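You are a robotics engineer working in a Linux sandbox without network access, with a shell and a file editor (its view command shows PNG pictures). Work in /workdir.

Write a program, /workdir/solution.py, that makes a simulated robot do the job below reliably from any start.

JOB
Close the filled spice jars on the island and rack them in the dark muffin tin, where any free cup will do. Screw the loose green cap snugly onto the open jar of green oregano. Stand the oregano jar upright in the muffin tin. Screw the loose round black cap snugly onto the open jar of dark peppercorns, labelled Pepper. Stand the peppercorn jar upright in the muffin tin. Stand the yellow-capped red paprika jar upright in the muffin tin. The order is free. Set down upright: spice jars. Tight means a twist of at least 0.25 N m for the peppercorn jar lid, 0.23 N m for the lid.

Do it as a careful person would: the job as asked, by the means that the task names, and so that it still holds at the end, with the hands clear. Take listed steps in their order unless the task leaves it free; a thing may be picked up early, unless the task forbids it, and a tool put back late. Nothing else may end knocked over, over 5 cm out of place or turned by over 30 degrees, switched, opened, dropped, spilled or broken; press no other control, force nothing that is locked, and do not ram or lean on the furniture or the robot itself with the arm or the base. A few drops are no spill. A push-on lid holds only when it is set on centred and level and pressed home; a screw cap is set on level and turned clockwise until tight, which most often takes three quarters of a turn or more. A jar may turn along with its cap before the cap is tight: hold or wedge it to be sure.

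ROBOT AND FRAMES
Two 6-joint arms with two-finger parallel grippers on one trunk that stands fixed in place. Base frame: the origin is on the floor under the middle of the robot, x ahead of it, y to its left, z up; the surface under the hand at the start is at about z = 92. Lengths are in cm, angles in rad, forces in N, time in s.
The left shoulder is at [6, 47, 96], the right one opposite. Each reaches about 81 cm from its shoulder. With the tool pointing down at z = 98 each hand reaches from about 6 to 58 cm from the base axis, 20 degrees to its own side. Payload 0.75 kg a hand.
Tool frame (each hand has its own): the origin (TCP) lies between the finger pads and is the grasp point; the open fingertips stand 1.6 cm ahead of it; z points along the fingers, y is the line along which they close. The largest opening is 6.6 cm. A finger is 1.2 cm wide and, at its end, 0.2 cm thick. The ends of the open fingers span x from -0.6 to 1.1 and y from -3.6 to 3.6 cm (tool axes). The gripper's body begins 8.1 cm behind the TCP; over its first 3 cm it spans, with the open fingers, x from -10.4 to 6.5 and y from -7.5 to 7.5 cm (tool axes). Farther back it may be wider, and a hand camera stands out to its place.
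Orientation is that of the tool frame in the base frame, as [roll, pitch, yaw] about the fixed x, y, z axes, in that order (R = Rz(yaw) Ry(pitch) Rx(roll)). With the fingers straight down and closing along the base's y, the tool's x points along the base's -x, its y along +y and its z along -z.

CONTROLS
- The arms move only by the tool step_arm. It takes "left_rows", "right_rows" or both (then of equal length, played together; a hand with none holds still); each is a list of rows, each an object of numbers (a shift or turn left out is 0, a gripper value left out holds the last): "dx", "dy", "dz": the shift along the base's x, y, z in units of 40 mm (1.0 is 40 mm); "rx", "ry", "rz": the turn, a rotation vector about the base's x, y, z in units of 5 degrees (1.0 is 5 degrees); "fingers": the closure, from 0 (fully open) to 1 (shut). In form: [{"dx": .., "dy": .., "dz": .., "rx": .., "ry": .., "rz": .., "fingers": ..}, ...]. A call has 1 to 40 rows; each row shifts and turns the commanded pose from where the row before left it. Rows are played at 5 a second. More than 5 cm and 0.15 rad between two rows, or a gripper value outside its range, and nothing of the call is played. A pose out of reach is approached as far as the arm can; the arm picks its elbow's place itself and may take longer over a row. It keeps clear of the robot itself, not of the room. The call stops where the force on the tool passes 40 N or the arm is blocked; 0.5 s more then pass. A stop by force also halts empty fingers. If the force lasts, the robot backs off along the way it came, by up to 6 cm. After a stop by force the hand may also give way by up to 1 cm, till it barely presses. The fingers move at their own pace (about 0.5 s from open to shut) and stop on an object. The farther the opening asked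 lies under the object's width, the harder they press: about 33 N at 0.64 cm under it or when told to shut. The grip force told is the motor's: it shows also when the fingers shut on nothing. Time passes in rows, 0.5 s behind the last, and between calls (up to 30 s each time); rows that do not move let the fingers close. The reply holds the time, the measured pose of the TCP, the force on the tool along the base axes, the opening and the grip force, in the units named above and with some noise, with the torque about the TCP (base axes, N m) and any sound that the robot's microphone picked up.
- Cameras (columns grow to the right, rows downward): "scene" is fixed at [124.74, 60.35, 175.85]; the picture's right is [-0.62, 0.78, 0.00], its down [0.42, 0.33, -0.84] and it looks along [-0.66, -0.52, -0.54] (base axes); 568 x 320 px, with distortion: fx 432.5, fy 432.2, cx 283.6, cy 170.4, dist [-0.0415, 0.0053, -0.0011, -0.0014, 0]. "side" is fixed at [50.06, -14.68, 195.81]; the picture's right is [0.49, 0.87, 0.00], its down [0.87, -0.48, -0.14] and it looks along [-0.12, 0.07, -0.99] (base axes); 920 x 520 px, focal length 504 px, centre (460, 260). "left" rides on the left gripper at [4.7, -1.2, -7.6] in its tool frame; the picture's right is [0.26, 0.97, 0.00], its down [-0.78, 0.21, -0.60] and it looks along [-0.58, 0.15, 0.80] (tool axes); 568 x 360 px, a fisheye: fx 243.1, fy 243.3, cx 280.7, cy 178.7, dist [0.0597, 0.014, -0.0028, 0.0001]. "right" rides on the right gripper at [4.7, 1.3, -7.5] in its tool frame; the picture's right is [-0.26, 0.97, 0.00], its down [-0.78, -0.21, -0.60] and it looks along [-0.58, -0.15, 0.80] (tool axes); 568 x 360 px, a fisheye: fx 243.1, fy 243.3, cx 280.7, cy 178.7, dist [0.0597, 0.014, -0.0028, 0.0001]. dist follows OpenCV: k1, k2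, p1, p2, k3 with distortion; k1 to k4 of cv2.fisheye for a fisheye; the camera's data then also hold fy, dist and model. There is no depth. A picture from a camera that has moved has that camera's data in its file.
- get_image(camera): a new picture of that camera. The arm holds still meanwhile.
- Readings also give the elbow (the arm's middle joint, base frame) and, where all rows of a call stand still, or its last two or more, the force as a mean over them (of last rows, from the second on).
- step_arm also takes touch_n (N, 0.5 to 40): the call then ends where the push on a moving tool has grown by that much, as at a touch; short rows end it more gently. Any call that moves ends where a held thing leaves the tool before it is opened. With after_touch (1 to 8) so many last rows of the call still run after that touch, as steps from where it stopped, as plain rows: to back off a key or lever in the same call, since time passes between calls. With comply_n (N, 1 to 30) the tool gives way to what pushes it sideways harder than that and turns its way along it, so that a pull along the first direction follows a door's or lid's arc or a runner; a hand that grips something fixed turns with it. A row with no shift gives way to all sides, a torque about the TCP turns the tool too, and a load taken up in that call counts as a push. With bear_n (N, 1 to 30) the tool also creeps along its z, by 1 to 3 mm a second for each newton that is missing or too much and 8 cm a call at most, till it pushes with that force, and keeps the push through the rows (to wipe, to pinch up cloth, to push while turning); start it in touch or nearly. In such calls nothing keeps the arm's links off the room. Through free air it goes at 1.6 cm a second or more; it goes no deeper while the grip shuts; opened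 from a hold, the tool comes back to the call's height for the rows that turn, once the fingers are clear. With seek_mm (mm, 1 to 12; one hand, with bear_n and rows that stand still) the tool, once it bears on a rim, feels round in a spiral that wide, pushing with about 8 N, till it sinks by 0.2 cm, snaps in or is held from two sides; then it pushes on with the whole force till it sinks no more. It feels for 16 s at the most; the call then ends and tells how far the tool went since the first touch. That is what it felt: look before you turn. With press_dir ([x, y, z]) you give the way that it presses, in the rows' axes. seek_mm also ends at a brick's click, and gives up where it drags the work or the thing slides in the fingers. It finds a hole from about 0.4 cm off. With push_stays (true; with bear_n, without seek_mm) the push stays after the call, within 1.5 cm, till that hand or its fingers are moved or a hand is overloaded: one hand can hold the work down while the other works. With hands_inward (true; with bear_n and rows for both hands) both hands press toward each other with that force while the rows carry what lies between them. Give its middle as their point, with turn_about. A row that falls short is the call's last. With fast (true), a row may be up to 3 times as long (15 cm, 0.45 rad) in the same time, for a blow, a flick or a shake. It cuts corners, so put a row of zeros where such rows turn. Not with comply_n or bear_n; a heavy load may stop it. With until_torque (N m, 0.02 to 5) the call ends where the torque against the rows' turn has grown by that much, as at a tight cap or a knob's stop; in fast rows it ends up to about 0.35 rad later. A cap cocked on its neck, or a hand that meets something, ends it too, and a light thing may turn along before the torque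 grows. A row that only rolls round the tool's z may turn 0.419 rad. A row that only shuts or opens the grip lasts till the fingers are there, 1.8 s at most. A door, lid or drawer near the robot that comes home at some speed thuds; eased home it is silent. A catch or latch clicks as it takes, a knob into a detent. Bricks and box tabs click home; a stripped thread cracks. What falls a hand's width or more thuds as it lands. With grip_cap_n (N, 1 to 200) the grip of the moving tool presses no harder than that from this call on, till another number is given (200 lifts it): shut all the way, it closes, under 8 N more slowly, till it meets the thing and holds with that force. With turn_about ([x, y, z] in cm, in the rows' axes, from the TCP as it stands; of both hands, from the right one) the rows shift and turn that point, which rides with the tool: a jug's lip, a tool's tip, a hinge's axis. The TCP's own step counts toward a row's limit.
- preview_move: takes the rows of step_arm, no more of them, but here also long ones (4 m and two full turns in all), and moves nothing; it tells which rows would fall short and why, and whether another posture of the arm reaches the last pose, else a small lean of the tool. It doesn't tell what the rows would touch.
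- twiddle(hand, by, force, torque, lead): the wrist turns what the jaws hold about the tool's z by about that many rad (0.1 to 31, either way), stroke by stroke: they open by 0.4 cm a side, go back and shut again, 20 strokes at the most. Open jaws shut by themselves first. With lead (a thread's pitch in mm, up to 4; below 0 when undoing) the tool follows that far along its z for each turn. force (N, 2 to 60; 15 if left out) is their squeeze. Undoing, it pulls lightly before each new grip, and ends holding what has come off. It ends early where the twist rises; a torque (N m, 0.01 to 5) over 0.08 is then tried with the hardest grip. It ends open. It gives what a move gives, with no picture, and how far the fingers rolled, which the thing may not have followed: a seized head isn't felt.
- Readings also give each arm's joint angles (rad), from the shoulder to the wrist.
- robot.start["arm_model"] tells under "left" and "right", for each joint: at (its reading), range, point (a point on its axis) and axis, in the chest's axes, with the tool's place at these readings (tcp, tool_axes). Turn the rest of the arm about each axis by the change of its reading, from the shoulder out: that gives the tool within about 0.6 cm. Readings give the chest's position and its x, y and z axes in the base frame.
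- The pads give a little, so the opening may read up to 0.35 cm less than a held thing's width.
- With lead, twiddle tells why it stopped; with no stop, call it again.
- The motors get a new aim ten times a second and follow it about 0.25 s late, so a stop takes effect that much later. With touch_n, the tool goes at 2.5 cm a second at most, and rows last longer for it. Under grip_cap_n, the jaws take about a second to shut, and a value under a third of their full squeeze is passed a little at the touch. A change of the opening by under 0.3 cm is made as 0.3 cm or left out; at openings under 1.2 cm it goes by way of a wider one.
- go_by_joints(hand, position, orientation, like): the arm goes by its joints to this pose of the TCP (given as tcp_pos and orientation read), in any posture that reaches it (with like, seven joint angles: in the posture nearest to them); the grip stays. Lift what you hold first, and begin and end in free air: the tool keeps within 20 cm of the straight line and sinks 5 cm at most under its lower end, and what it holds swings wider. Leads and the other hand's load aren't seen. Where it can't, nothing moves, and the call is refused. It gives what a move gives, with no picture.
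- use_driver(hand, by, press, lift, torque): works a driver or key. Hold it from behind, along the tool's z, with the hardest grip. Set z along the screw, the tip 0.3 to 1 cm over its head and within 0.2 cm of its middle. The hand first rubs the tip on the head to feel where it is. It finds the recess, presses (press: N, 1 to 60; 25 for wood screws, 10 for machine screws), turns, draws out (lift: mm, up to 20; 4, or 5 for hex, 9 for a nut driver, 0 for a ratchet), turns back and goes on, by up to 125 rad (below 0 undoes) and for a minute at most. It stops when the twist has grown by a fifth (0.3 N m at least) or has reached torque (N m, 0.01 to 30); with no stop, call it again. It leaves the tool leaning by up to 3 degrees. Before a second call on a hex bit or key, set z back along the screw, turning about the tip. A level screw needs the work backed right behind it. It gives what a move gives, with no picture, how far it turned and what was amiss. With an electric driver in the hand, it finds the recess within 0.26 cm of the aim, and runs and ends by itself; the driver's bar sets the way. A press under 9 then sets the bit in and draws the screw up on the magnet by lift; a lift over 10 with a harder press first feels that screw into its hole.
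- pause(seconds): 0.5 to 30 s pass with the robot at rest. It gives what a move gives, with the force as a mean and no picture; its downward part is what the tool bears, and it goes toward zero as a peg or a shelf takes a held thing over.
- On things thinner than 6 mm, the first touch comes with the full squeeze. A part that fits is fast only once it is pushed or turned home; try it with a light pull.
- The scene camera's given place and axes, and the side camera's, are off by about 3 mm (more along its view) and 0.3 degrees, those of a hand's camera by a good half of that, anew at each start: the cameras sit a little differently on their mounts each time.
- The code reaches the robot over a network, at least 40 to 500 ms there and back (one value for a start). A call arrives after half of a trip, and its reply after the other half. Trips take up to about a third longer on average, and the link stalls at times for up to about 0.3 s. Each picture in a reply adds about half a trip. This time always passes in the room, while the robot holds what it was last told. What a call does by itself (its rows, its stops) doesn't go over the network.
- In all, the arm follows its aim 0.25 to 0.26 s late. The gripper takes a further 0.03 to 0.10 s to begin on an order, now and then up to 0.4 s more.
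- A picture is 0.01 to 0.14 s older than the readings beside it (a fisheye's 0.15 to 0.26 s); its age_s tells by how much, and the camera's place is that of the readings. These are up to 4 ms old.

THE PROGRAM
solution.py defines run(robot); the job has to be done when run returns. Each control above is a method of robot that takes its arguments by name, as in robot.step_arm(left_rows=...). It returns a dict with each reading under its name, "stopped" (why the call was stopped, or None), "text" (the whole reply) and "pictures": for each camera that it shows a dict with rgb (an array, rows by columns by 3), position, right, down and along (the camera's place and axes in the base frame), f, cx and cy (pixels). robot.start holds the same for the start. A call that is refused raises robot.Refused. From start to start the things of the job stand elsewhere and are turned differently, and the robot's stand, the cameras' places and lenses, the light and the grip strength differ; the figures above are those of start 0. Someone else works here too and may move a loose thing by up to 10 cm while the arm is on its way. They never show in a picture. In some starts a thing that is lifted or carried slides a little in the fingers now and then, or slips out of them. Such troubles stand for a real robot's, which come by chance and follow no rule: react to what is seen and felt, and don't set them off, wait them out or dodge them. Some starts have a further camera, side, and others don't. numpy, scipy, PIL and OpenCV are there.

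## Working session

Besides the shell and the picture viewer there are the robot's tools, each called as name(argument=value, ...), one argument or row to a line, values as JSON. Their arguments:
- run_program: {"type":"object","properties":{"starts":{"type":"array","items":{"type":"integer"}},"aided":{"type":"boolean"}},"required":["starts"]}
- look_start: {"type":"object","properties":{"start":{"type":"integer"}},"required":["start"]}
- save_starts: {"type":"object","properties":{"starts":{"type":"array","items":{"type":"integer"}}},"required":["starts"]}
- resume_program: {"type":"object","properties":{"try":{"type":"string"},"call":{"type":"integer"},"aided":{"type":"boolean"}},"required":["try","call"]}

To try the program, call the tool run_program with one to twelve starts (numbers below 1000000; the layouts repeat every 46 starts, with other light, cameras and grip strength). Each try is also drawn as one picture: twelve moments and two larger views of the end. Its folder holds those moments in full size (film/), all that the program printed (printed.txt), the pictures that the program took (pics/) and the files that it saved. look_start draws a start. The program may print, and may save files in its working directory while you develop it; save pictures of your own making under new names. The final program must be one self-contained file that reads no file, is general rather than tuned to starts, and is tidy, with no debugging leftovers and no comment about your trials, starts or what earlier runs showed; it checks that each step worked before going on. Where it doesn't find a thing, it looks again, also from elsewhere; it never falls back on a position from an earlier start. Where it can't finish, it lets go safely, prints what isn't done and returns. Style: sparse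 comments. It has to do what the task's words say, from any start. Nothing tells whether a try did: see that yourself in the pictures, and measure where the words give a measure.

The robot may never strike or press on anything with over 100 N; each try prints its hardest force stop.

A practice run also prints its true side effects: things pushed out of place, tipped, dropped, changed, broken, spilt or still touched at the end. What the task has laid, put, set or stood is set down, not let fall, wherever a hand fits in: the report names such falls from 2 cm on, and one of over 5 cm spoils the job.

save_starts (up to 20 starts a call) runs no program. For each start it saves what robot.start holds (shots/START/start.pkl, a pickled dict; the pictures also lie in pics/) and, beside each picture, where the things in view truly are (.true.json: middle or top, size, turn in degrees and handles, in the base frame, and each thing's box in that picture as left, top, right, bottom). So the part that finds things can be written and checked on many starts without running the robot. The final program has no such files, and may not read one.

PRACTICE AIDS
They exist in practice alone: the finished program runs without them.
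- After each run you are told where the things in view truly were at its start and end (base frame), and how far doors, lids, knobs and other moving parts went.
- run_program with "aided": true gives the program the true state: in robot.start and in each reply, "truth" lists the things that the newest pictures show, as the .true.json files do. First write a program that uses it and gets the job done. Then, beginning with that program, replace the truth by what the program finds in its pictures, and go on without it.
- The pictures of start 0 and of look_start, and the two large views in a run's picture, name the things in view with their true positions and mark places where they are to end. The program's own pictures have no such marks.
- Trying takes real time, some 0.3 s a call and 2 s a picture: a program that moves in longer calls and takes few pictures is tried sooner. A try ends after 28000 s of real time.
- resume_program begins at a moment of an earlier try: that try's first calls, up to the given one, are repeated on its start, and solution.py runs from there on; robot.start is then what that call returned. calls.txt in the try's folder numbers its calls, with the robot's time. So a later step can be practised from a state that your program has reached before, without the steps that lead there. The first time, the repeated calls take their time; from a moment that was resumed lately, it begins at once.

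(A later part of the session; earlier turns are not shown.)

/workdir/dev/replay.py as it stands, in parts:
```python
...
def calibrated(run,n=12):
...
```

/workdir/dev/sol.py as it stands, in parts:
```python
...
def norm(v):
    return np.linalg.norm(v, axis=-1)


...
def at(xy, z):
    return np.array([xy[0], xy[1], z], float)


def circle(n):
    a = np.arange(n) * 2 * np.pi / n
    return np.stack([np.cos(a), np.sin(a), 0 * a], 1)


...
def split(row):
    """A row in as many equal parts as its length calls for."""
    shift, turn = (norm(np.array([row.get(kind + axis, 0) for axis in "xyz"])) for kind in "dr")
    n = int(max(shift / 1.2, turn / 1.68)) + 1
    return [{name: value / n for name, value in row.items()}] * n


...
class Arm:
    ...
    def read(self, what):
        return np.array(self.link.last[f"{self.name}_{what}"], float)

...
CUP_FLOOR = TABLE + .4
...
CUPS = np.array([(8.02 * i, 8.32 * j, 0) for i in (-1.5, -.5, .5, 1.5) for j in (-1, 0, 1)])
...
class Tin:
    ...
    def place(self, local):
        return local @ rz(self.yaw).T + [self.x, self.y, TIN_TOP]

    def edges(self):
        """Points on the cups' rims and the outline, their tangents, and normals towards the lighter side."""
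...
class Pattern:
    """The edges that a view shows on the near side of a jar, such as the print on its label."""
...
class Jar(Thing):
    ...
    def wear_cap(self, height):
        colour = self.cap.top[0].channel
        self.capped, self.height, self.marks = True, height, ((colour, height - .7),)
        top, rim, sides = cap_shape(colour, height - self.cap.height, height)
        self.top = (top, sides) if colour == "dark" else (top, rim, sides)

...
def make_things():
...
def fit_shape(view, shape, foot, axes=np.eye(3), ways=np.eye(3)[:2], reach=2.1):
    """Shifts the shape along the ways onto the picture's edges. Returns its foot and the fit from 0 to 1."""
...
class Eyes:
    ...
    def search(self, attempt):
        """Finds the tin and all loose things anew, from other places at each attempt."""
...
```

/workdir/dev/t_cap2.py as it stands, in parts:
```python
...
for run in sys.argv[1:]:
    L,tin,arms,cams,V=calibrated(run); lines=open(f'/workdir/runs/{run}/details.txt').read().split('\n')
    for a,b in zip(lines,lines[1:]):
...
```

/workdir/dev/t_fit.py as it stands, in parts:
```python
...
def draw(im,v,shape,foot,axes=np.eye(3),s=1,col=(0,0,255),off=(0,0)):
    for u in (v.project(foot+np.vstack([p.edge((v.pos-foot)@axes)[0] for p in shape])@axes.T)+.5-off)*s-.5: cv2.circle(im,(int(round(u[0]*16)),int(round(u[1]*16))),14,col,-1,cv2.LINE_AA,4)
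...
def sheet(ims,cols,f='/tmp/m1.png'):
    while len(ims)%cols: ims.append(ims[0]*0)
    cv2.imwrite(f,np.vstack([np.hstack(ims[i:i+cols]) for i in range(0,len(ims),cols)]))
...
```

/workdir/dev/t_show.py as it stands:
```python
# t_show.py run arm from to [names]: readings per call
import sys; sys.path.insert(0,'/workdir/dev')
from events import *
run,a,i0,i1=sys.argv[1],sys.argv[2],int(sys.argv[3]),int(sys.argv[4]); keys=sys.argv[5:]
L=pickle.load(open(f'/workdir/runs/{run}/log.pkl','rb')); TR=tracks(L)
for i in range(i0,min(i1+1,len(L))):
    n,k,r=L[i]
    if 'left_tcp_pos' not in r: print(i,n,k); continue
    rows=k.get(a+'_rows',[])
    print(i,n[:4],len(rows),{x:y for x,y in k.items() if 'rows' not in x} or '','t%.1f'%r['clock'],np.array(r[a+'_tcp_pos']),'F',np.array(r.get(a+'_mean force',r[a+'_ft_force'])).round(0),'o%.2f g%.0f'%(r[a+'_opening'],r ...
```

```bash
cd /workdir/dev && python t_show.py 025_start10 left 404 420 | cut -c1-120 | grep -v -E 'paus|get_'; python t_show.py 025_start17 left 193 222 | cut -c1-120| grep -v -E 'paus|get_';  python t_show.py 025_start9 left 149 156 | cut -c1-120| grep -v -E 'paus|get_'; grep 'stands pep' ../runs/02[56]*/details.txt | awk '$5<.44 || $4=="False"' | sed 's#../runs/##;s#/details.txt##'; cat t_fit.py
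```

```text
405 step 4  t617.9 [ 34.1  12.8 106. ] F [ 10. -12.   4.] o3.73 g25
406 step 5  t619.6 [ 34.6  12.  105.2] F [-6.  8. -1.] o3.73 g25
407 step 3  t621.0 [ 35.1  11.6 104.7] F [-9. 11. -5.] o3.73 g25
408 step 12  t624.1 [ 36.3  10.3 103.7] F [-11.  14.   0.] o3.74 g25
409 step 3  t625.4 [ 36.3  10.3 103.6] F [ 1. -2. 15.] o3.74 g25
410 step 2  t626.5 [ 36.3  10.3 103.7] F [ 1. -4. -3.] o3.73 g24
411 step 3  t627.8 [ 36.3  10.4 105.6] F [-14.  17. -10.] o3.73 g25
412 step 3  t629.3 [ 34.9  13.  108.2] F [  9. -13.   3.] o3.73 g25
415 step 4  t632.4 [ 34.   12.9 106.3] F [ 10. -12.   6.] o3.73 g25
416 step 6  t634.3 [ 34.7  11.9 105.2] F [-9. 11. -4.] o3.73 g25
417 step 3  t635.8 [ 35.1  11.6 104.7] F [-8.  9. -3.] o3.73 g25
418 step 13  t639.0 [ 36.5  10.4 102.7] F [-13.  16.  -7.] o3.73 g25
419 step 3  t640.3 [ 36.4  10.3 102.5] F [ 14. -16.   9.] o3.73 g25
420 step 3  t641.6 [ 36.2  10.5 102.5] F [ 15. -14.  13.] o3.73 g25
194 step 4  t311.6 [ 36.1  15.3 109.1] F [  9. -11.   7.] o3.71 g24
195 step 5  t313.3 [ 36.8  14.8 108. ] F [-2.  1.  4.] o3.71 g24
196 step 3  t314.6 [ 37.2  14.3 107.4] F [-11.   9.  -4.] o3.71 g24
197 step 12  t317.9 [ 38.5  13.  106.1] F [-13.  14.  -1.] o3.71 g24
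198 step 2  t318.9 [ 38.5  12.9 106.1] F [-2.  3. 17.] o3.71 g24
199 step 3  t320.2 [ 38.5  12.9 106.1] F [ 1. -1. 23.] o3.71 g24
200 step 2  t321.3 [ 38.5  12.9 106.1] F [ 2. -2. -2.] o3.71 g24
201 step 4  t322.8 [ 38.6  13.  108.1] F [-15.  15. -11.] o3.71 g24
202 step 3  t324.4 [ 37.1  15.4 110.7] F [ 4. -6. -3.] o3.71 g24
205 step 4  t327.6 [ 36.1  15.4 109.2] F [ 11. -11.   7.] o3.71 g24
206 step 6  t329.5 [ 36.7  14.8 107.7] F [-6.  6. -1.] o3.71 g24
207 step 3  t330.9 [ 37.4  14.3 107.4] F [-10.   9.  -6.] o3.71 g24
208 step 11  t333.8 [ 38.6  12.9 106.1] F [-12.  15.  -3.] o3.71 g24
209 step 2  t334.9 [ 38.6  13.  106.1] F [ 8. -8. 21.] o3.71 g24
210 step 3  t336.2 [ 38.3  13.  106.1] F [ 10. -10.  30.] o3.71 g24
211 step 2  t337.3 [ 38.2  13.1 106.4] F [-2.  3. -8.] o3.71 g24
212 step 3  t338.6 [ 38.5  12.9 107.9] F [-15.  15. -10.] o3.71 g24
213 step 3  t340.1 [ 36.9  15.5 110.7] F [ 14. -16.   9.] o3.71 g24
216 step 4  t343.3 [ 36.5  15.6 109.1] F [ 11. -11.   7.] o3.71 g24
217 step 5  t345.0 [ 36.9  14.9 107.8] F [0. 2. 6.] o3.71 g24
218 step 3  t346.3 [ 37.3  14.3 107.4] F [-10.   9.  -5.] o3.71 g24
219 step 12  t349.5 [ 38.9  13.  105.5] F [-14.  14.  -9.] o3.71 g24
220 step 3  t350.8 [ 38.7  13.1 104.6] F [ 16. -16.   8.] o3.71 g24
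221 step 3  t352.1 [ 38.5  13.2 104.6] F [ 13. -13.  12.] o3.71 g24
222 step 2  t353.2 [ 38.5  13.3 104.6] F [-2.  4. -8.] o3.71 g24
150 step 4  t226.4 [ 38.2  16.7 106.3] F [ 15. -12.   6.] o3.80 g33
151 step 5  t228.0 [ 38.6  16.4 105.1] F [-2.  2.  3.] o3.80 g33
152 step 4  t229.3 [ 39.3  15.7 104.3] F [-11.  12.  -6.] o3.80 g32
153 step 11  t232.1 [ 40.6  14.3 103.5] F [-16.  14.  -3.] o3.80 g33
154 step 3  t233.3 [ 40.5  14.5 103.4] F [ 13. -12.  24.] o3.80 g32
155 step 2  t234.3 [ 40.7  14.8 103.6] F [ 1. -1. -4.] o3.80 g32
156 step 3  t235.4 [ 40.5  14.8 105.4] F [-19.  17. -12.] o3.80 g33
025_start13:#475 stands pep False 0.46 [1.89 2.29] ([52.0, 1.5, 98.5], 0)
025_start16:#442 stands pep True 0.43 [-0.32  0.35] ([53.7, 1.1, 98.5], 0)
025_start7:#757 stands pep False 0.21 [-1.25  1.29] ([64.5, 28.8, 98.5], 0)
026_start2:#642 stands pep True 0.40 [-0.05  0.02] ([64.9, 27.7, 98.5], 0)
026_start20:#490 stands pep True 0.38 [0.13 0.06] ([60.0, -22.8, 98.5], 0)
026_start23:#438 stands pep False 0.24 [-1.59  1.5 ] ([59.5, 11.5, 98.5], 0)
026_start27:#429 stands pep False 0.28 [-2.3  0.8] ([58.7, 8.6, 98.5], 0)
026_start27:#462 stands pep True 0.36 [-0.63  0.12] ([58.7, 8.6, 98.5], 0)
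026_start33:#461 stands pep False 0.28 [-2.3   1.64] ([59.9, 12.1, 98.5], 0)
from replay import *
def draw(im,v,shape,foot,axes=np.eye(3),s=1,col=(0,0,255),off=(0,0)):
    for u in (v.project(foot+np.vstack([p.edge((v.pos-foot)@axes)[0] for p in shape])@axes.T)+.5-off)*s-.5: cv2.circle(im,(int(round(u[0]*16)),int(round(u[1]*16))),14,col,-1,cv2.LINE_AA,4)
def crop(v,foot,h,size=300,shapes=()):
    uv=v.project(foot+np.vstack([circle(8)*2.8,circle(8)*2.8+h*UP])); c=(uv.min(0)+uv.max(0))/2; r=int(max(uv.max(0)-uv.min(0))/2+4)
    o=(c-r).astype(int); s=size/(2*r)
    im=cv2.warpAffine(v.rgb[:,:,::-1],np.array([[s,0,(.5-o[0])*s-.5],[0,s,(.5-o[1])*s-.5]]),(size,size),flags=cv2.INTER_CUBIC)
    im=np.clip(im*(200/np.percentile(im,95)),0,255).astype(np.uint8)
    for sh,f,*a in shapes: draw(im,v,sh,f,*a,s=s,off=o)
    return im
def sheet(ims,cols,f='/tmp/m1.png'):
    while len(ims)%cols: ims.append(ims[0]*0)
    cv2.imwrite(f,np.vstack([np.hstack(ims[i:i+cols]) for i in range(0,len(ims),cols)]))
if __name__=='__main__':
  ims=[]
  for run in sys.argv[2:]:
    L,tin,arms,cams,V=calibrated(run); notes=pickle.load(open(f'runs/{run}/notes.pkl','rb')); jars,caps=make_things(); TH={t.name:t for t in jars+caps}; T=truth_of(L[0][2]['truth'])
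    for i,name,xy in notes:
        if name[:3] not in sys.argv[1].split(','): continue
        th=TH[name]; v=V[i]; sh=th.mouth if getattr(th,'mouth',0) and norm(v.pos[:2]-xy)<4 else th.shape; foot,sc=fit_shape(v,sh,at(xy,TABLE)); print(run,i,name,foot[:2]-T[name[:3]]['centre'][:2],'%.2f'%sc)
        ims.append(crop(v,foot,th.height,360,[(sh,foot)]))
  sheet(ims,3 if len(ims)<7 else 4 if len(ims)%4==0 else 3)
```

```bash
cd /workdir/dev && cat > t_stand.py <<'EOF'
from t_fit import *
ims=[]
for a in sys.argv[1:]:
    run,i=a.split(':'); L,tin,arms,cams,V=calibrated(run); v=V[int(i)]; j=make_things()[0][2]; j.wear_cap(j.closed_height)
    t=[t for t in v.truth if t['name']=='peppercorn jar'][0]; c=tin.place(CUPS); cup=at(c[norm(c[:,:2]-t['centre'][:2]).argmin()],CUP_FLOOR)
    f,s=fit_shape(v,j.top,cup,reach=1.05); print(a,(f-cup).round(2),s,[round(fit_shape(v,[p],f,reach=0)[1],2) for p in j.top], fit_shape(v,j.shape,cup,reach=1.05))
    im=v.rgb[:,:,::-1].copy(); im=(255*(im/255)**.7).astype(np.uint8); draw(im,v,j.top,f); ims.append(im)
sheet(ims,2)
EOF
rm -f /tmp/m1.png; python t_stand.py 026_start23:438 026_start27:429 026_start33:461 026_start20:490
```

```text
026_start23:438 [-1.18  1.13  0.  ] 0.21670120708696877 [0.17, 0.34] (array([59.43, 11.21, 92.4 ]), 0.16896287680151117)
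026_start27:429 [-1.23  0.38  0.  ] 0.2088879115233703 [0.17, 0.29] (array([57.44,  8.45, 92.4 ]), 0.1872841839172058)
026_start33:461 [ 0.9  -1.25  0.  ] 0.15258969895398092 [0.2, 0.17] (array([59.76, 13.23, 92.4 ]), 0.12024380911693208)
026_start20:490 [-0.05  0.06  0.  ] 0.37852455399005847 [0.44, 0.36] (array([ 59.43, -23.97,  92.4 ]), 0.17516321177288427)
```

View /tmp/m1.png

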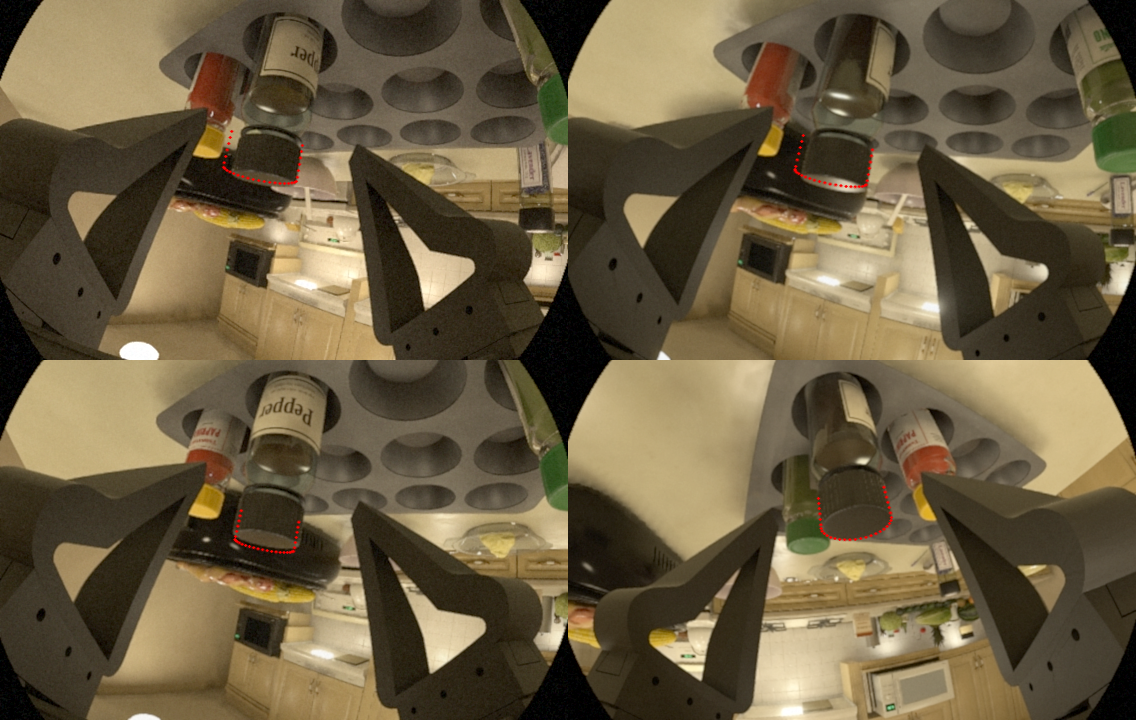

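```bash
cd /workdir/dev && cat > t_stand2.py <<'EOF'
from t_fit import *
import re
for run in sys.argv[1:]:
    L,tin,arms,cams,V=calibrated(run); lines=open(f'/workdir/runs/{run}/details.txt').read().split('\n'); out=run[9:]
    for a,b in zip(lines,lines[1:]):
        if ' load ' in a and ' stands ' in b:
            i,j=int(a.split()[0][1:]),int(b.split()[0][1:]); foot=np.array(re.search(r'foot \[(.*?)\]',a).group(1).split(),float)
            r=2.3 if 'pep' in b else 2.15
            P=Pattern(V[i],r,(3,7.6),foot,np.eye(3)); f,s=fit_shape(V[j],[P],foot,reach=.6)
            wrong=max(fit_shape(V[j],[P],foot+d,reach=.6)[1] for d in 2.5*circle(4))
            out+=' | %s top %s pat %.2f (%d) wrong %.2f'%(b.split()[2],b.split()[4],s,len(P.edges[0]),wrong)
    print(out)
EOF
python t_stand2.py $(ls ../runs | grep -E '^02[56]')
```

```text
10 | pap top 0.77 pat 0.25 (48) wrong 0.23 | pep top 0.58 pat 0.41 (71) wrong 0.17 | ore top 0.63 pat 0.48 (100) wrong 0.15
11 | pap top 0.80 pat 0.25 (67) wrong 0.23 | ore top 0.66 pat 0.27 (60) wrong 0.24 | pep top 0.64 pat 0.20 (85) wrong 0.15
13 | pap top 0.76 pat 0.44 (44) wrong 0.15 | ore top 0.66 pat 0.40 (32) wrong 0.36 | pep top 0.46 pat 0.66 (95) wrong 0.12
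14 | pap top 0.53 pat 0.33 (83) wrong 0.15 | ore top 0.62 pat 0.37 (61) wrong 0.17 | pep top 0.45 pat 0.35 (70) wrong 0.26
15 | pap top 0.75 pat 0.40 (100) wrong 0.13 | ore top 0.67 pat 0.28 (92) wrong 0.13 | pep top 0.69 pat 0.26 (79) wrong 0.17
16 | pap top 0.74 pat 0.26 (34) wrong 0.26 | pep top 0.43 pat 0.44 (72) wrong 0.18 | ore top 0.66 pat 0.44 (100) wrong 0.10
17 | pap top 0.77 pat 0.39 (100) wrong 0.12 | pep top 0.46 pat 0.31 (71) wrong 0.14 | ore top 0.66 pat 0.31 (27) wrong 0.38
18 | pap top 0.74 pat 0.44 (87) wrong 0.13 | ore top 0.67 pat 0.35 (55) wrong 0.29 | pep top 0.53 pat 0.30 (65) wrong 0.26
19 | pap top 0.81 pat 0.37 (100) wrong 0.12 | ore top 0.66 pat 0.25 (37) wrong 0.35 | pep top 0.55 pat 0.24 (85) wrong 0.25
2 | pap top 0.74 pat 0.25 (94) wrong 0.14 | ore top 0.67 pat 0.50 (43) wrong 0.30
7 | pap top 0.75 pat 0.26 (33) wrong 0.27 | ore top 0.67 pat 0.42 (100) wrong 0.11 | pep top 0.21 pat 0.53 (86) wrong 0.17
9 | pap top 0.79 pat 0.40 (51) wrong 0.18 | ore top 0.70 pat 0.18 (31) wrong 0.23 | pep top 0.64 pat 0.38 (92) wrong 0.18
2 | pap top 0.75 pat 0.29 (72) wrong 0.15 | ore top 0.45 pat 0.40 (77) wrong 0.11 | pep top 0.40 pat 0.38 (87) wrong 0.24
20 | pap top 0.78 pat 0.42 (100) wrong 0.11 | ore top 0.68 pat 0.23 (39) wrong 0.25 | pep top 0.38 pat 0.33 (69) wrong 0.32
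23 | pap top 0.75 pat 0.26 (99) wrong 0.09 | ore top 0.66 pat 0.33 (44) wrong 0.21 | pep top 0.24 pat 0.51 (100) wrong 0.09
24 | pap top 0.78 pat 0.27 (38) wrong 0.28 | pep top 0.46 pat 0.33 (100) wrong 0.23 | ore top 0.66 pat 0.45 (100) wrong 0.18
25 | pap top 0.80 pat 0.44 (94) wrong 0.13 | pep top 0.53 pat 0.40 (79) wrong 0.38 | ore top 0.72 pat 0.31 (89) wrong 0.13
26 | pap top 0.64 pat 0.46 (100) wrong 0.12 | ore top 0.65 pat 0.39 (94) wrong 0.07 | pep top 0.55 pat 0.35 (62) wrong 0.34
27 | pap top 0.35 pat 0.21 (66) wrong 0.16 | ore top 0.63 pat 0.45 (90) wrong 0.13 | pep top 0.28 pat 0.43 (78) wrong 0.19
28 | pap top 0.80 pat 0.42 (87) wrong 0.07 | ore top 0.65 pat 0.38 (25) wrong 0.30 | pep top 0.58 pat 0.27 (65) wrong 0.18
29 | pap top 0.54 pat 0.48 (100) wrong 0.10 | pep top 0.46 pat 0.56 (94) wrong 0.16 | ore top 0.58 pat 0.34 (100) wrong 0.11
30 | pap top 0.63 pat 0.32 (56) wrong 0.16 | ore top 0.65 pat 0.32 (47) wrong 0.20 | pep top 0.60 pat 0.64 (99) wrong 0.15
32 | pap top 0.74 pat 0.15 (74) wrong 0.15 | pep top 0.45 pat 0.49 (90) wrong 0.12 | ore top 0.68 pat 0.35 (54) wrong 0.24
33 | pap top 0.50 pat 0.55 (100) wrong 0.13 | ore top 0.64 pat 0.34 (34) wrong 0.16 | pep top 0.28 pat 0.65 (100) wrong 0.11
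```

```bash
cd /workdir/runs && for r in 02[456]*; do echo "$r: $(cat $r/printed.txt | tr '\n' ' ' | cut -c1-420)"; done
```

```text
024_start1: #50 papR36=2 #102 Clore S #132 oreL60>32,20 #161 Tlore #200 oreL60=5 #251 pepL60>40,14 #283 Clpep S #314 Tlpep #357 pepL60=11 All three jars are closed and racked. calls 409 pictures 113 cpu 35 
024_start6: #50 papR60=5 ~1.7 #107 Clore S #135 oreL60>34,12 #159 Tlore #226 oreL60=11 #281 pepR60>42,-16 #317 Crpep S #346 Trpep #395 pepR60=2 All three jars are closed and racked. calls 445 pictures 112 cpu 38 
025_start10: #50 papR60=2 ~2.7 #79 papR60=2 #126 Crpep S #157 Trpep #208 pepR36=8 #268 oreL60>38,12 ~1.8 #298 oreR48>36,10 #325 greL78>44,18 #365 Clore ~0.5 #387 Clore s S #426 Tlore    #491 step_arm right hand out of reach, approached as far as the arm can: row 7 (row 7: th #491 oreL36=11 All three jars are closed and racked. calls 544 pictures 143 cpu 38 
025_start11: #50 papR48=5 #107 Clore S #134 oreL60>36,20 #162 Tlore #206 oreL60=11 #256 pepR60>38,-12 ~0.4 #292 Crpep S #327 Trpep #369 pepR60=2 All three jars are closed and racked. calls 420 pictures 114 cpu 36 
025_start13: #50 papL48=11 #120 pepR60>34,-12 #150 Crpep S #179 Trpep !#182 Setback: the peppercorn jar is not where it was. #205 Trpep !#208 Setback: the peppercorn jar is not where it was. #225 Clore S #254 Tlore #307 oreL60=5 !#360 Setback: no way was found to go on. #382 Trpep #423 pepR36=2 !#475 Setback: the peppercorn jar cannot be made out in its cup. All three jars are closed and racked. calls 503 pictures 146 cpu 33 
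025_start14: #50 papR36>44,-2 #80 papL36=11 #149 Clore S #178 oreL60>34,24 #206 Tlore #263 oreL48=2 #316 pepL60>34,16 #356 Clpep S #385 Tlpep #430 pepL60=5 All three jars are closed and racked. calls 484 pictures 132 cpu 36 
025_start15: #50 papR60>36,-6 #77 papL60=11 #139 Clore S #171 oreL60>32,16 #200 Tlore #268 oreL60=5 #321 pepL48>38,12 #352 Clpep S #381 Tlpep #429 pepR26=2    #436 step_arm right hand out of reach, approached as far as the arm can: row 1 (row 1: th All three jars are closed and racked. calls 486 pictures 125 cpu 41 
025_start16: #50 papR75=2 ~0.4 ~1.5 #110 Clore S #139 Tlore    #177 step_arm stopped in row 1 (left hand): the force on the tool passed its limit at 40  !#180 Setback: the left hand missed the green cap. #210 Crpep S #241 Trpep    #284 step_arm left hand out of reach, approached as far as the arm can: row 4 (row 4: the #284 pepR36=8    #324 step_arm right hand out of reach, approached as far as the arm can: row 4 (row 4: th    #3
025_start17: #50 papL26=5    #108 step_arm left hand out of reach, approached as far as the arm can: row 3 (row 3: the #116 Clpep !#133 Setback: the black cap has shifted in the fingers. ~0.5 #176 Clpep s s S #227 Tlpep #267 pepL60=8 #315 Clore S #346 oreL60>42,20 #378 Tlore #426 oreL60=11 All three jars are closed and racked. calls 477 pictures 127 cpu 33 
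025_start18: #50 papL60=11 #102 Clore S #131 oreL60>32,20 #173 Tlore #231 oreL60=3 #302 Clpep S #330 pepL60>32,24 #363 Tlpep #407 pepL60=9 All three jars are closed and racked. calls 468 pictures 131 cpu 34 
025_start19: #50 papR60=10 #104 Clore S #132 oreL60>32,20 #159 Tlore #200 oreL48=9 #257 pepR60>36,-10 #285 Crpep S #313 Trpep !#316 Setback: the peppercorn jar is not where it was. #339 Trpep #389 pepR60=11 All three jars are closed and racked. calls 438 pictures 120 cpu 28 
025_start2: #50 papL36=10 #126 Clore ~0.5 #147 Clore S #177 oreL60>38,22 #203 Tlore    #247 step_arm right hand out of reach, approached as far as the arm can: row 4 (row 4: th #247 oreL60=11 ~2.3 #275 oreL60=11 #330 pepL60>42,16 !#352 Setback: the peppercorn jar does not go down. !#356 Setback: the peppercorn jar does not go down. !#360 Setback: the peppercorn jar does not go down. !#364 Setback: the peppercorn jar does not go 
025_start7: #50 papL48=8 #118 pepR26>36,10    #162 step_arm right hand out of reach, approached as far as the arm can: row 1 (row 1: th #162 greL54>38,20    #187 step_arm right hand out of reach, approached as far as the arm can: row 2 (row 2: jo #187 Clore !#204 Setback: the green cap has shifted in the fingers. #252 Clpep !#255 Setback: the black cap is not where it was. #275 Clore !#292 Setback: the green cap has shifted in t
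025_start9: #50 papR60=2 ~0.4 #100 oreL60>40,14 ~0.4 #128 Clore s !#159 Setback: the green cap has shifted in the fingers. #203 Clore S #234 Tlore #303 oreL26=11 #351 pepR60>42,-16 #383 Crpep S #412 Trpep #459 pepR48=8 !#468 Setback: the peppercorn jar is not where it was. #488 pepR48=8 All three jars are closed and racked. calls 547 pictures 141 cpu 40 
026_start2: #50 papL36=10 ~0.5 #130 Clore S #158 oreL60>38,22 #184 Tlore #225 oreL60=11 ~2.1 #255 oreL26=8 #296 pepL60>42,16 ~1.0 #323 Clpep ~0.5 #344 Clpep ~0.4 #366 Clpep ~0.4 #386 Clpep ~0.5 #407 Clpep ~0.4 #427 Clpep ~0.5 #448 Clpep ~0.4 #470 Clpep ~0.4 #492 Clpep ~0.5 #514 Clpep S #545 Tlpep #593 pepL48=11 All three jars are closed and racked. calls 644 pictures 164 cpu 43 
026_start20: #50 papR48=5 #111 oreL60>40,14 #137 greR66>36,6 #162 Clore S #191 Tlore #234 oreR36=1 ~0.4 #309 pepR60>36,-10 #337 Crpep S #365 Trpep    #431 step_arm left hand out of reach, approached as far as the arm can: row 6 (row 6: the #432 pepR60=2 ~0.5 All three jars are closed and racked. calls 492 pictures 136 cpu 39 
026_start23: #50 papR26=2 #111 Clore S #141 oreL60>38,22 #169 Tlore #232 oreL60=11 #288 pepL60>38,12 #316 Clpep S #344 Tlpep #387 pepL48=5 !#438 Setback: the peppercorn jar cannot be made out in its cup. All three jars are closed and racked. calls 472 pictures 125 cpu 34 
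026_start24: #50 papR60=2 #101 pepR60>32,-24 #148 Crpep S #179 Trpep #222 pepR48=8 #276 oreR60>38,-12 #310 Crore S #338 Trore #382 oreL36=11 ~0.7 All three jars are closed and racked. calls 443 pictures 123 cpu 41 
026_start25: #50 papR48=5 ~2.1 #82 papR48=5 #140 Crpep !#158 Setback: the black cap has shifted in the fingers. ~0.4 #203 Crpep !#219 Setback: the black cap has shifted in the fingers. ~0.9 ~0.4 #260 Crpep !#276 Setback: the black cap has shifted in the fingers. ~0.5 #321 Crpep !#337 Setback: the black cap has shifted in the fingers. ~0.4 ~0.9 #376 Crpep !#392 Setback: the black cap has shifted in the fingers. ~0.5 #439 Crpep S #
026_start26: #50 papL36=2 ~1.8 #76 papL36=2 #135 Clore S #163 oreL60>38,22 #188 Tlore    #227 step_arm right hand out of reach, approached as far as the arm can: row 5 (row 5: th #229 oreL60=8 #284 pepL60>36,10 #316 Clpep S #345 Tlpep #387 pepL60=11 All three jars are closed and racked. calls 445 pictures 122 cpu 46 
026_start27: #50 papR36=2 #106 Clore S #135 oreL60>38,22 #161 Tlore #226 oreL60=11 #275 pepL60>36,14 #309 Clpep S #339 Tlpep #382 pepL48=5 !#429 Setback: the peppercorn jar cannot be made out in its cup. All three jars are closed and racked. calls 463 pictures 122 cpu 32 
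026_start28: #50 papL60=11 #109 Clore S #138 oreL60>36,18 #176 Tlore #219 oreL90=8 #271 Clpep S #300 pepL60>38,22 !#309 Setback: the peppercorn jar is not where it was. #335 pepL60>38,22 ~0.5 #364 Tlpep #410 pepL60=2 All three jars are closed and racked. calls 460 pictures 130 cpu 40 
026_start29: #50 papL36=5 #113 Clpep S #147 Tlpep #198 pepL60=11 #252 Clore S #280 oreL60>38,22 ~0.4 #306 Tlore    #368 step_arm right hand out of reach, approached as far as the arm can: row 3 (row 3: th #370 oreR26=2 All three jars are closed and racked. calls 434 pictures 113 cpu 30 
026_start30: #50 papR36=2 #102 Clore S #132 Tlore #188 oreL60=11 #239 pepR60>40,-14 ~0.9 #274 Crpep ~0.5 #298 Crpep ~0.5 #321 Crpep S #353 Trpep #396 pepL36=5 All three jars are closed and racked. calls 452 pictures 112 cpu 35 
026_start32: #50 papR60>44,-6 #77 papL48>52,10 #111 papL36=10 ~4.4? ~0.9 #145 papL36=10 #217 pepL60>42,20 #252 Clpep s s s s s !#319 Setback: the black cap does not go onto the peppercorn jar. ~0.5 #367 Clpep S #395 Tlpep #441 pepL60=11 #491 oreL60>42,20 ~2.7 #518 Clore S #549 Tlore #591 oreL36=5 ~0.5 All three jars are closed and racked. calls 658 pictures 189 cpu 53 
026_start33: #50 papL36=2 #107 Clore S #141 oreL60>38,22 #172 Tlore #236 oreL60=11 #289 pepL48>38,12 #334 Clpep S #368 Tlpep #411 pepL48=5 !#461 Setback: the peppercorn jar cannot be made out in its cup. All three jars are closed and racked. calls 495 pictures 129 cpu 48 
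```

```bash
cd /workdir/dev && cat events.py | head -60; grep -h -E '^#(30[0-9]|31[0-9]) ' ../runs/026_start28/details.txt | cut -c1-120
```

```text
# events.py run...: slips and moves from an aided log
import sys, pickle, numpy as np
from scipy.spatial.transform import Rotation
np.set_printoptions(precision=1,suppress=True,linewidth=170)
def tracks(L):
    cur={}; out=[]
    for n,k,r in L:
        T=[t for t in r.get('truth') or [] if t['name'] in('spice jar','lid','peppercorn jar','peppercorn jar lid','muffin tin')]; now={}
        for t in sorted(T,key=lambda t:min([np.linalg.norm(np.subtract(t['centre'],u['centre'])) for u in cur.values() if u['name']==t['name']] or [99])):
            c=[(np.linalg.norm(np.subtract(t['centre'],u['centre'])),key) for key,u in cur.items() if u['name']==t['name'] and key not in now]
            nn=sum(u['name']==t['name'] for u in {**cur,**now}.values())
            if c and (min(c)[0]<9 or nn>=(2 if t['name'] in('lid','spice jar') else 1)): key=min(c)[1]
            else: key=t['name'][:3]+t['name'][-3:]+'%d'%t['centre'][1]
            now[key]=t
        cur.update(now); out.append(now)
    return out
def events(L):
    TR=tracks(L); last={}; rd=L[0][2]
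    for i,((n,k,r),now) in enumerate(zip(L,TR)):
        if 'left_tcp_pos' in r: rd=r
        for key,t in now.items():
            c=np.array(t['centre'],float); rel=None
            for a in('left','right'):
                p=np.array(rd[a+'_tcp_pos']); R=Rotation.from_euler('xyz',rd[a+'_orientation']).as_matrix()
                if rd[a+'_gripper_force']>5 and np.linalg.norm((c-p)[:2])<4.5 and abs(c[2]-p[2])<8: rel=(a,(c-p)@R)
            if key in last and 'left_tcp_pos' in r:
                j,c0,rel0,t0=last[key]
                if rel and rel0 and rel[0]==rel0[0]:
                    if np.linalg.norm(rel[1]-rel0[1])>.45 or abs(t['tilt']-t0['tilt'])>4: print('  #%d SLIDE'%i,key,rel[0],rel0[1],rel[1],'tilt',t0['tilt'],t['tilt'],'z',c[2],'open',rd[rel[0]+'_opening'])
                elif i-j==1 and (np.linalg.norm(c-c0)>.7 or abs(t.get('tilt',0)-t0.get('tilt',0))>6): print('  #%d %s'%(i,'DROP' if rel0 else 'MOVE'),key,c0,c,'tilt',t0.get('tilt'),t.get('tilt'),'L',np.array(rd['left_tcp_pos']),'R',np.array(rd['right_tcp_pos']))
                elif np.linalg.norm(c-c0)>1.5 and not rel0 and not rel: print('  #%d..%d move'%(j,i),key,c0,c)
            if 'left_tcp_pos' in r or key not in last: last[key]=(i,c,rel,t)
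if __name__=='__main__':
    for run in sys.argv[1:]:
        print(run); events(pickle.load(open(f'/workdir/runs/{run}/log.pkl','rb')))
#303 loc pep d23 shift 0.27 err [-0.83  0.48]
#306 loc pep d17 shift 0.18 err [-0.71  0.61]
#309 loc pep d12 shift 2.40 err [-2.76  1.86]
```

```bash
cd /workdir/dev && python events.py $(ls ../runs | grep -E '^02[2-6]') | grep -E 'start|MOVE|DROP| move' | cut -c1-150 | grep -B1 -E 'MOVE|DROP| move' | grep -v '^--' | head -60; cat logger.py
```

```text
022_start1
  #426 DROP peplid7 [ 41.1  13.6 104.1] [ 41.1  12.9 103.8] tilt 4 0 L [ 41.   12.8 104.9] R [ 27.9 -58.2 117.2]
022_start10
  #266 MOVE spijar-32 [ 66.8 -17.4  97.4] [ 64.7 -18.6  97.4] tilt 0 0 L [ 28.9  58.1 117.8] R [58.5 -9.2 98.9]
  #266 MOVE lidlid-32 [ 66.8 -17.4 101.8] [ 64.7 -18.6 101.8] tilt 0 0 L [ 28.9  58.1 117.8] R [58.5 -9.2 98.9]
  #266 MOVE muftin-5 [66.7 -5.5 93.6] [64.1 -6.8 93.6] tilt 0 0 L [ 28.9  58.1 117.8] R [58.5 -9.2 98.9]
  #270 DROP pepjar-20 [58.  -9.7 98.2] [57.7 -9.  97.8] tilt 45 55 L [ 28.9  58.1 117.8] R [58.8 -9.  98.5]
  #270 DROP peplid-13 [ 61.   -7.5 102.1] [ 60.6  -5.6 100.9] tilt 45 55 L [ 28.9  58.1 117.8] R [58.8 -9.  98.5]
  #576 DROP spijar3 [48.1  8.3 97.2] [47.   9.2 97. ] tilt 16 1 L [48.3  8.  98.4] R [ 29.1 -58.  117.3]
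  #576 DROP lidlid0 [ 49.1   7.6 101.5] [ 46.9   9.1 101.5] tilt 16 1 L [48.3  8.  98.4] R [ 29.1 -58.  117.3]
  #719 DROP spijar3 [45.2 10.7 96.4] [44.7 11.1 96.1] tilt 55 62 L [48.1  7.9 98.3] R [ 28.7 -57.5 117.8]
  #723 MOVE spijar3 [44.4 11.2 95.4] [43.2  9.8 94.2] tilt 74 90 L [48.2  7.8 96.6] R [ 28.7 -57.5 117.8]
  #723 DROP lidlid0 [47.7  8.5 96.6] [46.7  7.  94.2] tilt 73 90 L [48.2  7.8 96.6] R [ 28.7 -57.5 117.8]
022_start13
  #303..305 move pepjar3 [36.9 12.4 98.1] [39.2 11.9 98.1]
  #303..305 move peplid-3 [ 36.9  12.4 103.7] [ 39.2  11.9 103.7]
022_start2
  #99 MOVE spijar-12 [ 37.3 -12.3  97. ] [ 36.4 -12.6  97. ] tilt 0 0 L [ 34.5 -13.6  98.4] R [ 28.6 -57.4 117.8]
  #99 MOVE lidlid-12 [ 37.3 -12.3 101.4] [ 36.4 -12.6 101.5] tilt 0 0 L [ 34.5 -13.6  98.4] R [ 28.6 -57.4 117.8]
  #101..103 move muftin14 [71.7 14.6 93.6] [73.5 19.7 93.6]
  #104 MOVE muftin14 [73.5 19.7 93.6] [79.2 34.  93.6] tilt 0 0 L [ 70.6  15.3 103.4] R [ 28.6 -57.4 117.8]
  #110 MOVE muftin14 [79.4 34.4 93.6] [87.2 50.2 93.6] tilt 0 0 L [ 70.1  37.5 102.9] R [ 28.5 -57.4 117.9]
022_start6
  #67 MOVE lidlid-29 [ 57.6 -11.6 104.8] [ 58.7 -10.4 104.7] tilt 11 11 L [ 27.8  57.4 116.9] R [ 62.2  -7.5 103.1]
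  #69 DROP spijar-29 [ 59.3  -9.9 100.4] [63.5 -6.7 97.1] tilt 10 64 L [ 27.8  57.4 116.9] R [ 62.2  -7.5 103.1]
  #69 DROP lidlid-29 [ 58.7 -10.3 104.8] [66.6 -4.1 99. ] tilt 10 64 L [ 27.8  57.4 116.9] R [ 62.2  -7.5 103.1]
  #381..383 move lidlid-29 [66.4 -3.9 99. ] [ 65.1  -3.9 100.5]
  #389 MOVE lidlid-29 [65.6 -3.9 99.8] [ 63.9  -3.9 101. ] tilt 51 35 L [ 28.6  57.8 117.9] R [ 61.8  -7.7 102. ]
  #392 DROP spijar-29 [63.  -6.2 97.4] [63.2 -6.5 97. ] tilt 35 52 L [ 28.6  57.8 117.9] R [ 61.6  -7.6 102. ]
  #392 DROP pepjar-5 [ 60.8  -8.7 101.4] [ 61.5  -9.4 100.1] tilt 27 61 L [ 28.6  57.8 117.9] R [ 61.6  -7.6 102. ]
  #392 DROP lidlid-29 [ 63.9  -3.9 101. ] [65.7 -3.9 99.7] tilt 35 52 L [ 28.6  57.8 117.9] R [ 61.6  -7.6 102. ]
  #392 DROP peplid-12 [ 62.8  -7.3 106.2] [ 65.3  -6.7 102.7] tilt 27 61 L [ 28.6  57.8 117.9] R [ 61.6  -7.6 102. ]
  #393 MOVE pepjar-5 [ 61.5  -9.4 100.1] [ 60.1 -14.1  97.6] tilt 61 94 L [ 28.6  57.8 117.9] R [ 56.  -11.4 107.4]
  #393 MOVE peplid-12 [ 65.3  -6.7 102.7] [ 65.2 -15.7  97.2] tilt 61 94 L [ 28.6  57.8 117.9] R [ 56.  -11.4 107.4]
022_start7
  #792 DROP peplid3 [ 35.7  10.5 105.3] [ 35.8  10.7 103.6] tilt 1 0 L [35.5 11.6 99.9] R [ 27.7 -57.9 117.1]
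  #792 DROP pepjar10 [35.7 10.6 99.9] [35.8 10.7 98.1] tilt 1 0 L [35.5 11.6 99.9] R [ 27.7 -57.9 117.1]
022_start9
  #104 DROP spijar11 [42.6 11.  97.9] [42.6 11.  97. ] tilt 0 0 L [43.2 11.2 98.5] R [ 29.2 -57.9 118. ]
  #129 DROP spijar11 [42.8 11.  98.1] [42.8 11.  97. ] tilt 0 0 L [43.3 11.3 98.5] R [ 29.2 -57.9 118. ]
025_start10
  #77 DROP spijar-32 [ 56.3 -30.7  97.2] [ 57.1 -30.4  97. ] tilt 10 0 L [ 28.2  57.6 117.2] R [ 56.5 -30.8 100.1]
  #77 DROP lidlid-32 [ 55.6 -31.  101.6] [ 57.1 -30.4 101.4] tilt 10 0 L [ 28.2  57.6 117.2] R [ 56.5 -30.8 100.1]
  #385 DROP lidlid0 [44.5 18.  93.5] [45.5 18.  92.9] tilt 1 0 L [44.7 17.9 94.3] R [ 28.5 -57.7 118.2]
025_start14
  #479 DROP pepjar-1 [60.  16.5 98.7] [59.3 16.8 98.6] tilt 8 0 L [60.1 16.4 98.6] R [ 28.3 -57.4 117.2]
  #479 DROP peplid7 [ 60.7  16.1 104.1] [ 59.3  16.8 104. ] tilt 8 0 L [60.1 16.4 98.6] R [ 28.3 -57.4 117.2]
025_start15
  #169 DROP spijar10 [40.3 10.  97.7] [40.3  9.9 97. ] tilt 1 0 L [ 40.3   9.6 103.4] R [ 29.1 -58.6 116.8]
  #169 DROP lidlid17 [ 40.4  10.1 102.4] [ 40.3   9.9 101.6] tilt 1 0 L [ 40.3   9.6 103.4] R [ 29.1 -58.6 116.8]
025_start9
  #410 DROP pepjar-6 [ 42.5 -15.7  98.9] [ 42.6 -15.6  98.2] tilt 1 0 L [ 27.9  57.7 117.7] R [ 42.6 -15.2 105.9]
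  #410 DROP peplid-13 [ 42.5 -15.8 104.4] [ 42.5 -15.6 103.7] tilt 1 0 L [ 27.9  57.7 117.7] R [ 42.6 -15.2 105.9]
026_start2
  #364 DROP peplid3 [39.9  3.3 93.9] [39.8  3.  93.1] tilt 1 0 L [39.8  1.8 94.4] R [ 28.9 -57.2 118.8]
  #384 DROP peplid3 [39.7  2.9 93.9] [40.   2.2 93.1] tilt 1 0 L [39.6  1.5 94.3] R [ 28.9 -57.2 118.8]
  #405 DROP peplid3 [39.6  2.5 94.4] [39.   2.4 93.1] tilt 1 0 L [39.5  1.  95.2] R [ 28.9 -57.2 118.8]
026_start23
  #385 DROP pepjar7 [37.1 12.5 98.3] [36.8 11.8 98.2] tilt 7 0 L [ 28.5  58.4 116.9] R [37.1 12.8 98.6]
  #385 DROP peplid0 [ 37.4  13.1 103.7] [ 36.8  11.8 103.6] tilt 7 0 L [ 28.5  58.4 116.9] R [37.1 12.8 98.6]


import pickle as _pk, traceback as _tb, time as _time
np.set_printoptions(precision=2, suppress=True, linewidth=170)
_run = run
class _Log:
    def __init__(s, robot):
        s._r = robot; s.start = robot.start; s.Refused = robot.Refused; s.log = [('start', {}, robot.start)]; s.truth = robot.start.get('truth')
    def __getattr__(s, name):
        def f(**k):
            r = getattr(s._r, name)(**k); s.log.append((name, k, r)); s.truth = r.get('truth') or s.truth
            for l in r['text'].split('\n'):
                if not l.startswith(('left_', 'right_', 'chest', 'clock', 'taken', 'head')) and 'joints allow' not in l and 'torque grew' not in l and 'stops so far' not in l and l.strip(): print('   #%d' % (len(s.log) - 1), name, l[:75])
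            return r
        return f
def run(robot):
    global LOG
    LOG = r = _Log(robot)
    try: _run(r)
    except Exception: print(''.join(l + '\n' for l in _tb.format_exc().split('\n') if l.strip(' ~^'))[-900:])
    finally:
        _pk.dump(r.log, open('log.pkl', 'wb')); print('calls', len(r.log), 'pictures', sum(n == 'get_image' for n, _, _ in r.log), 'cpu %.0f' % _time.process_time())
```

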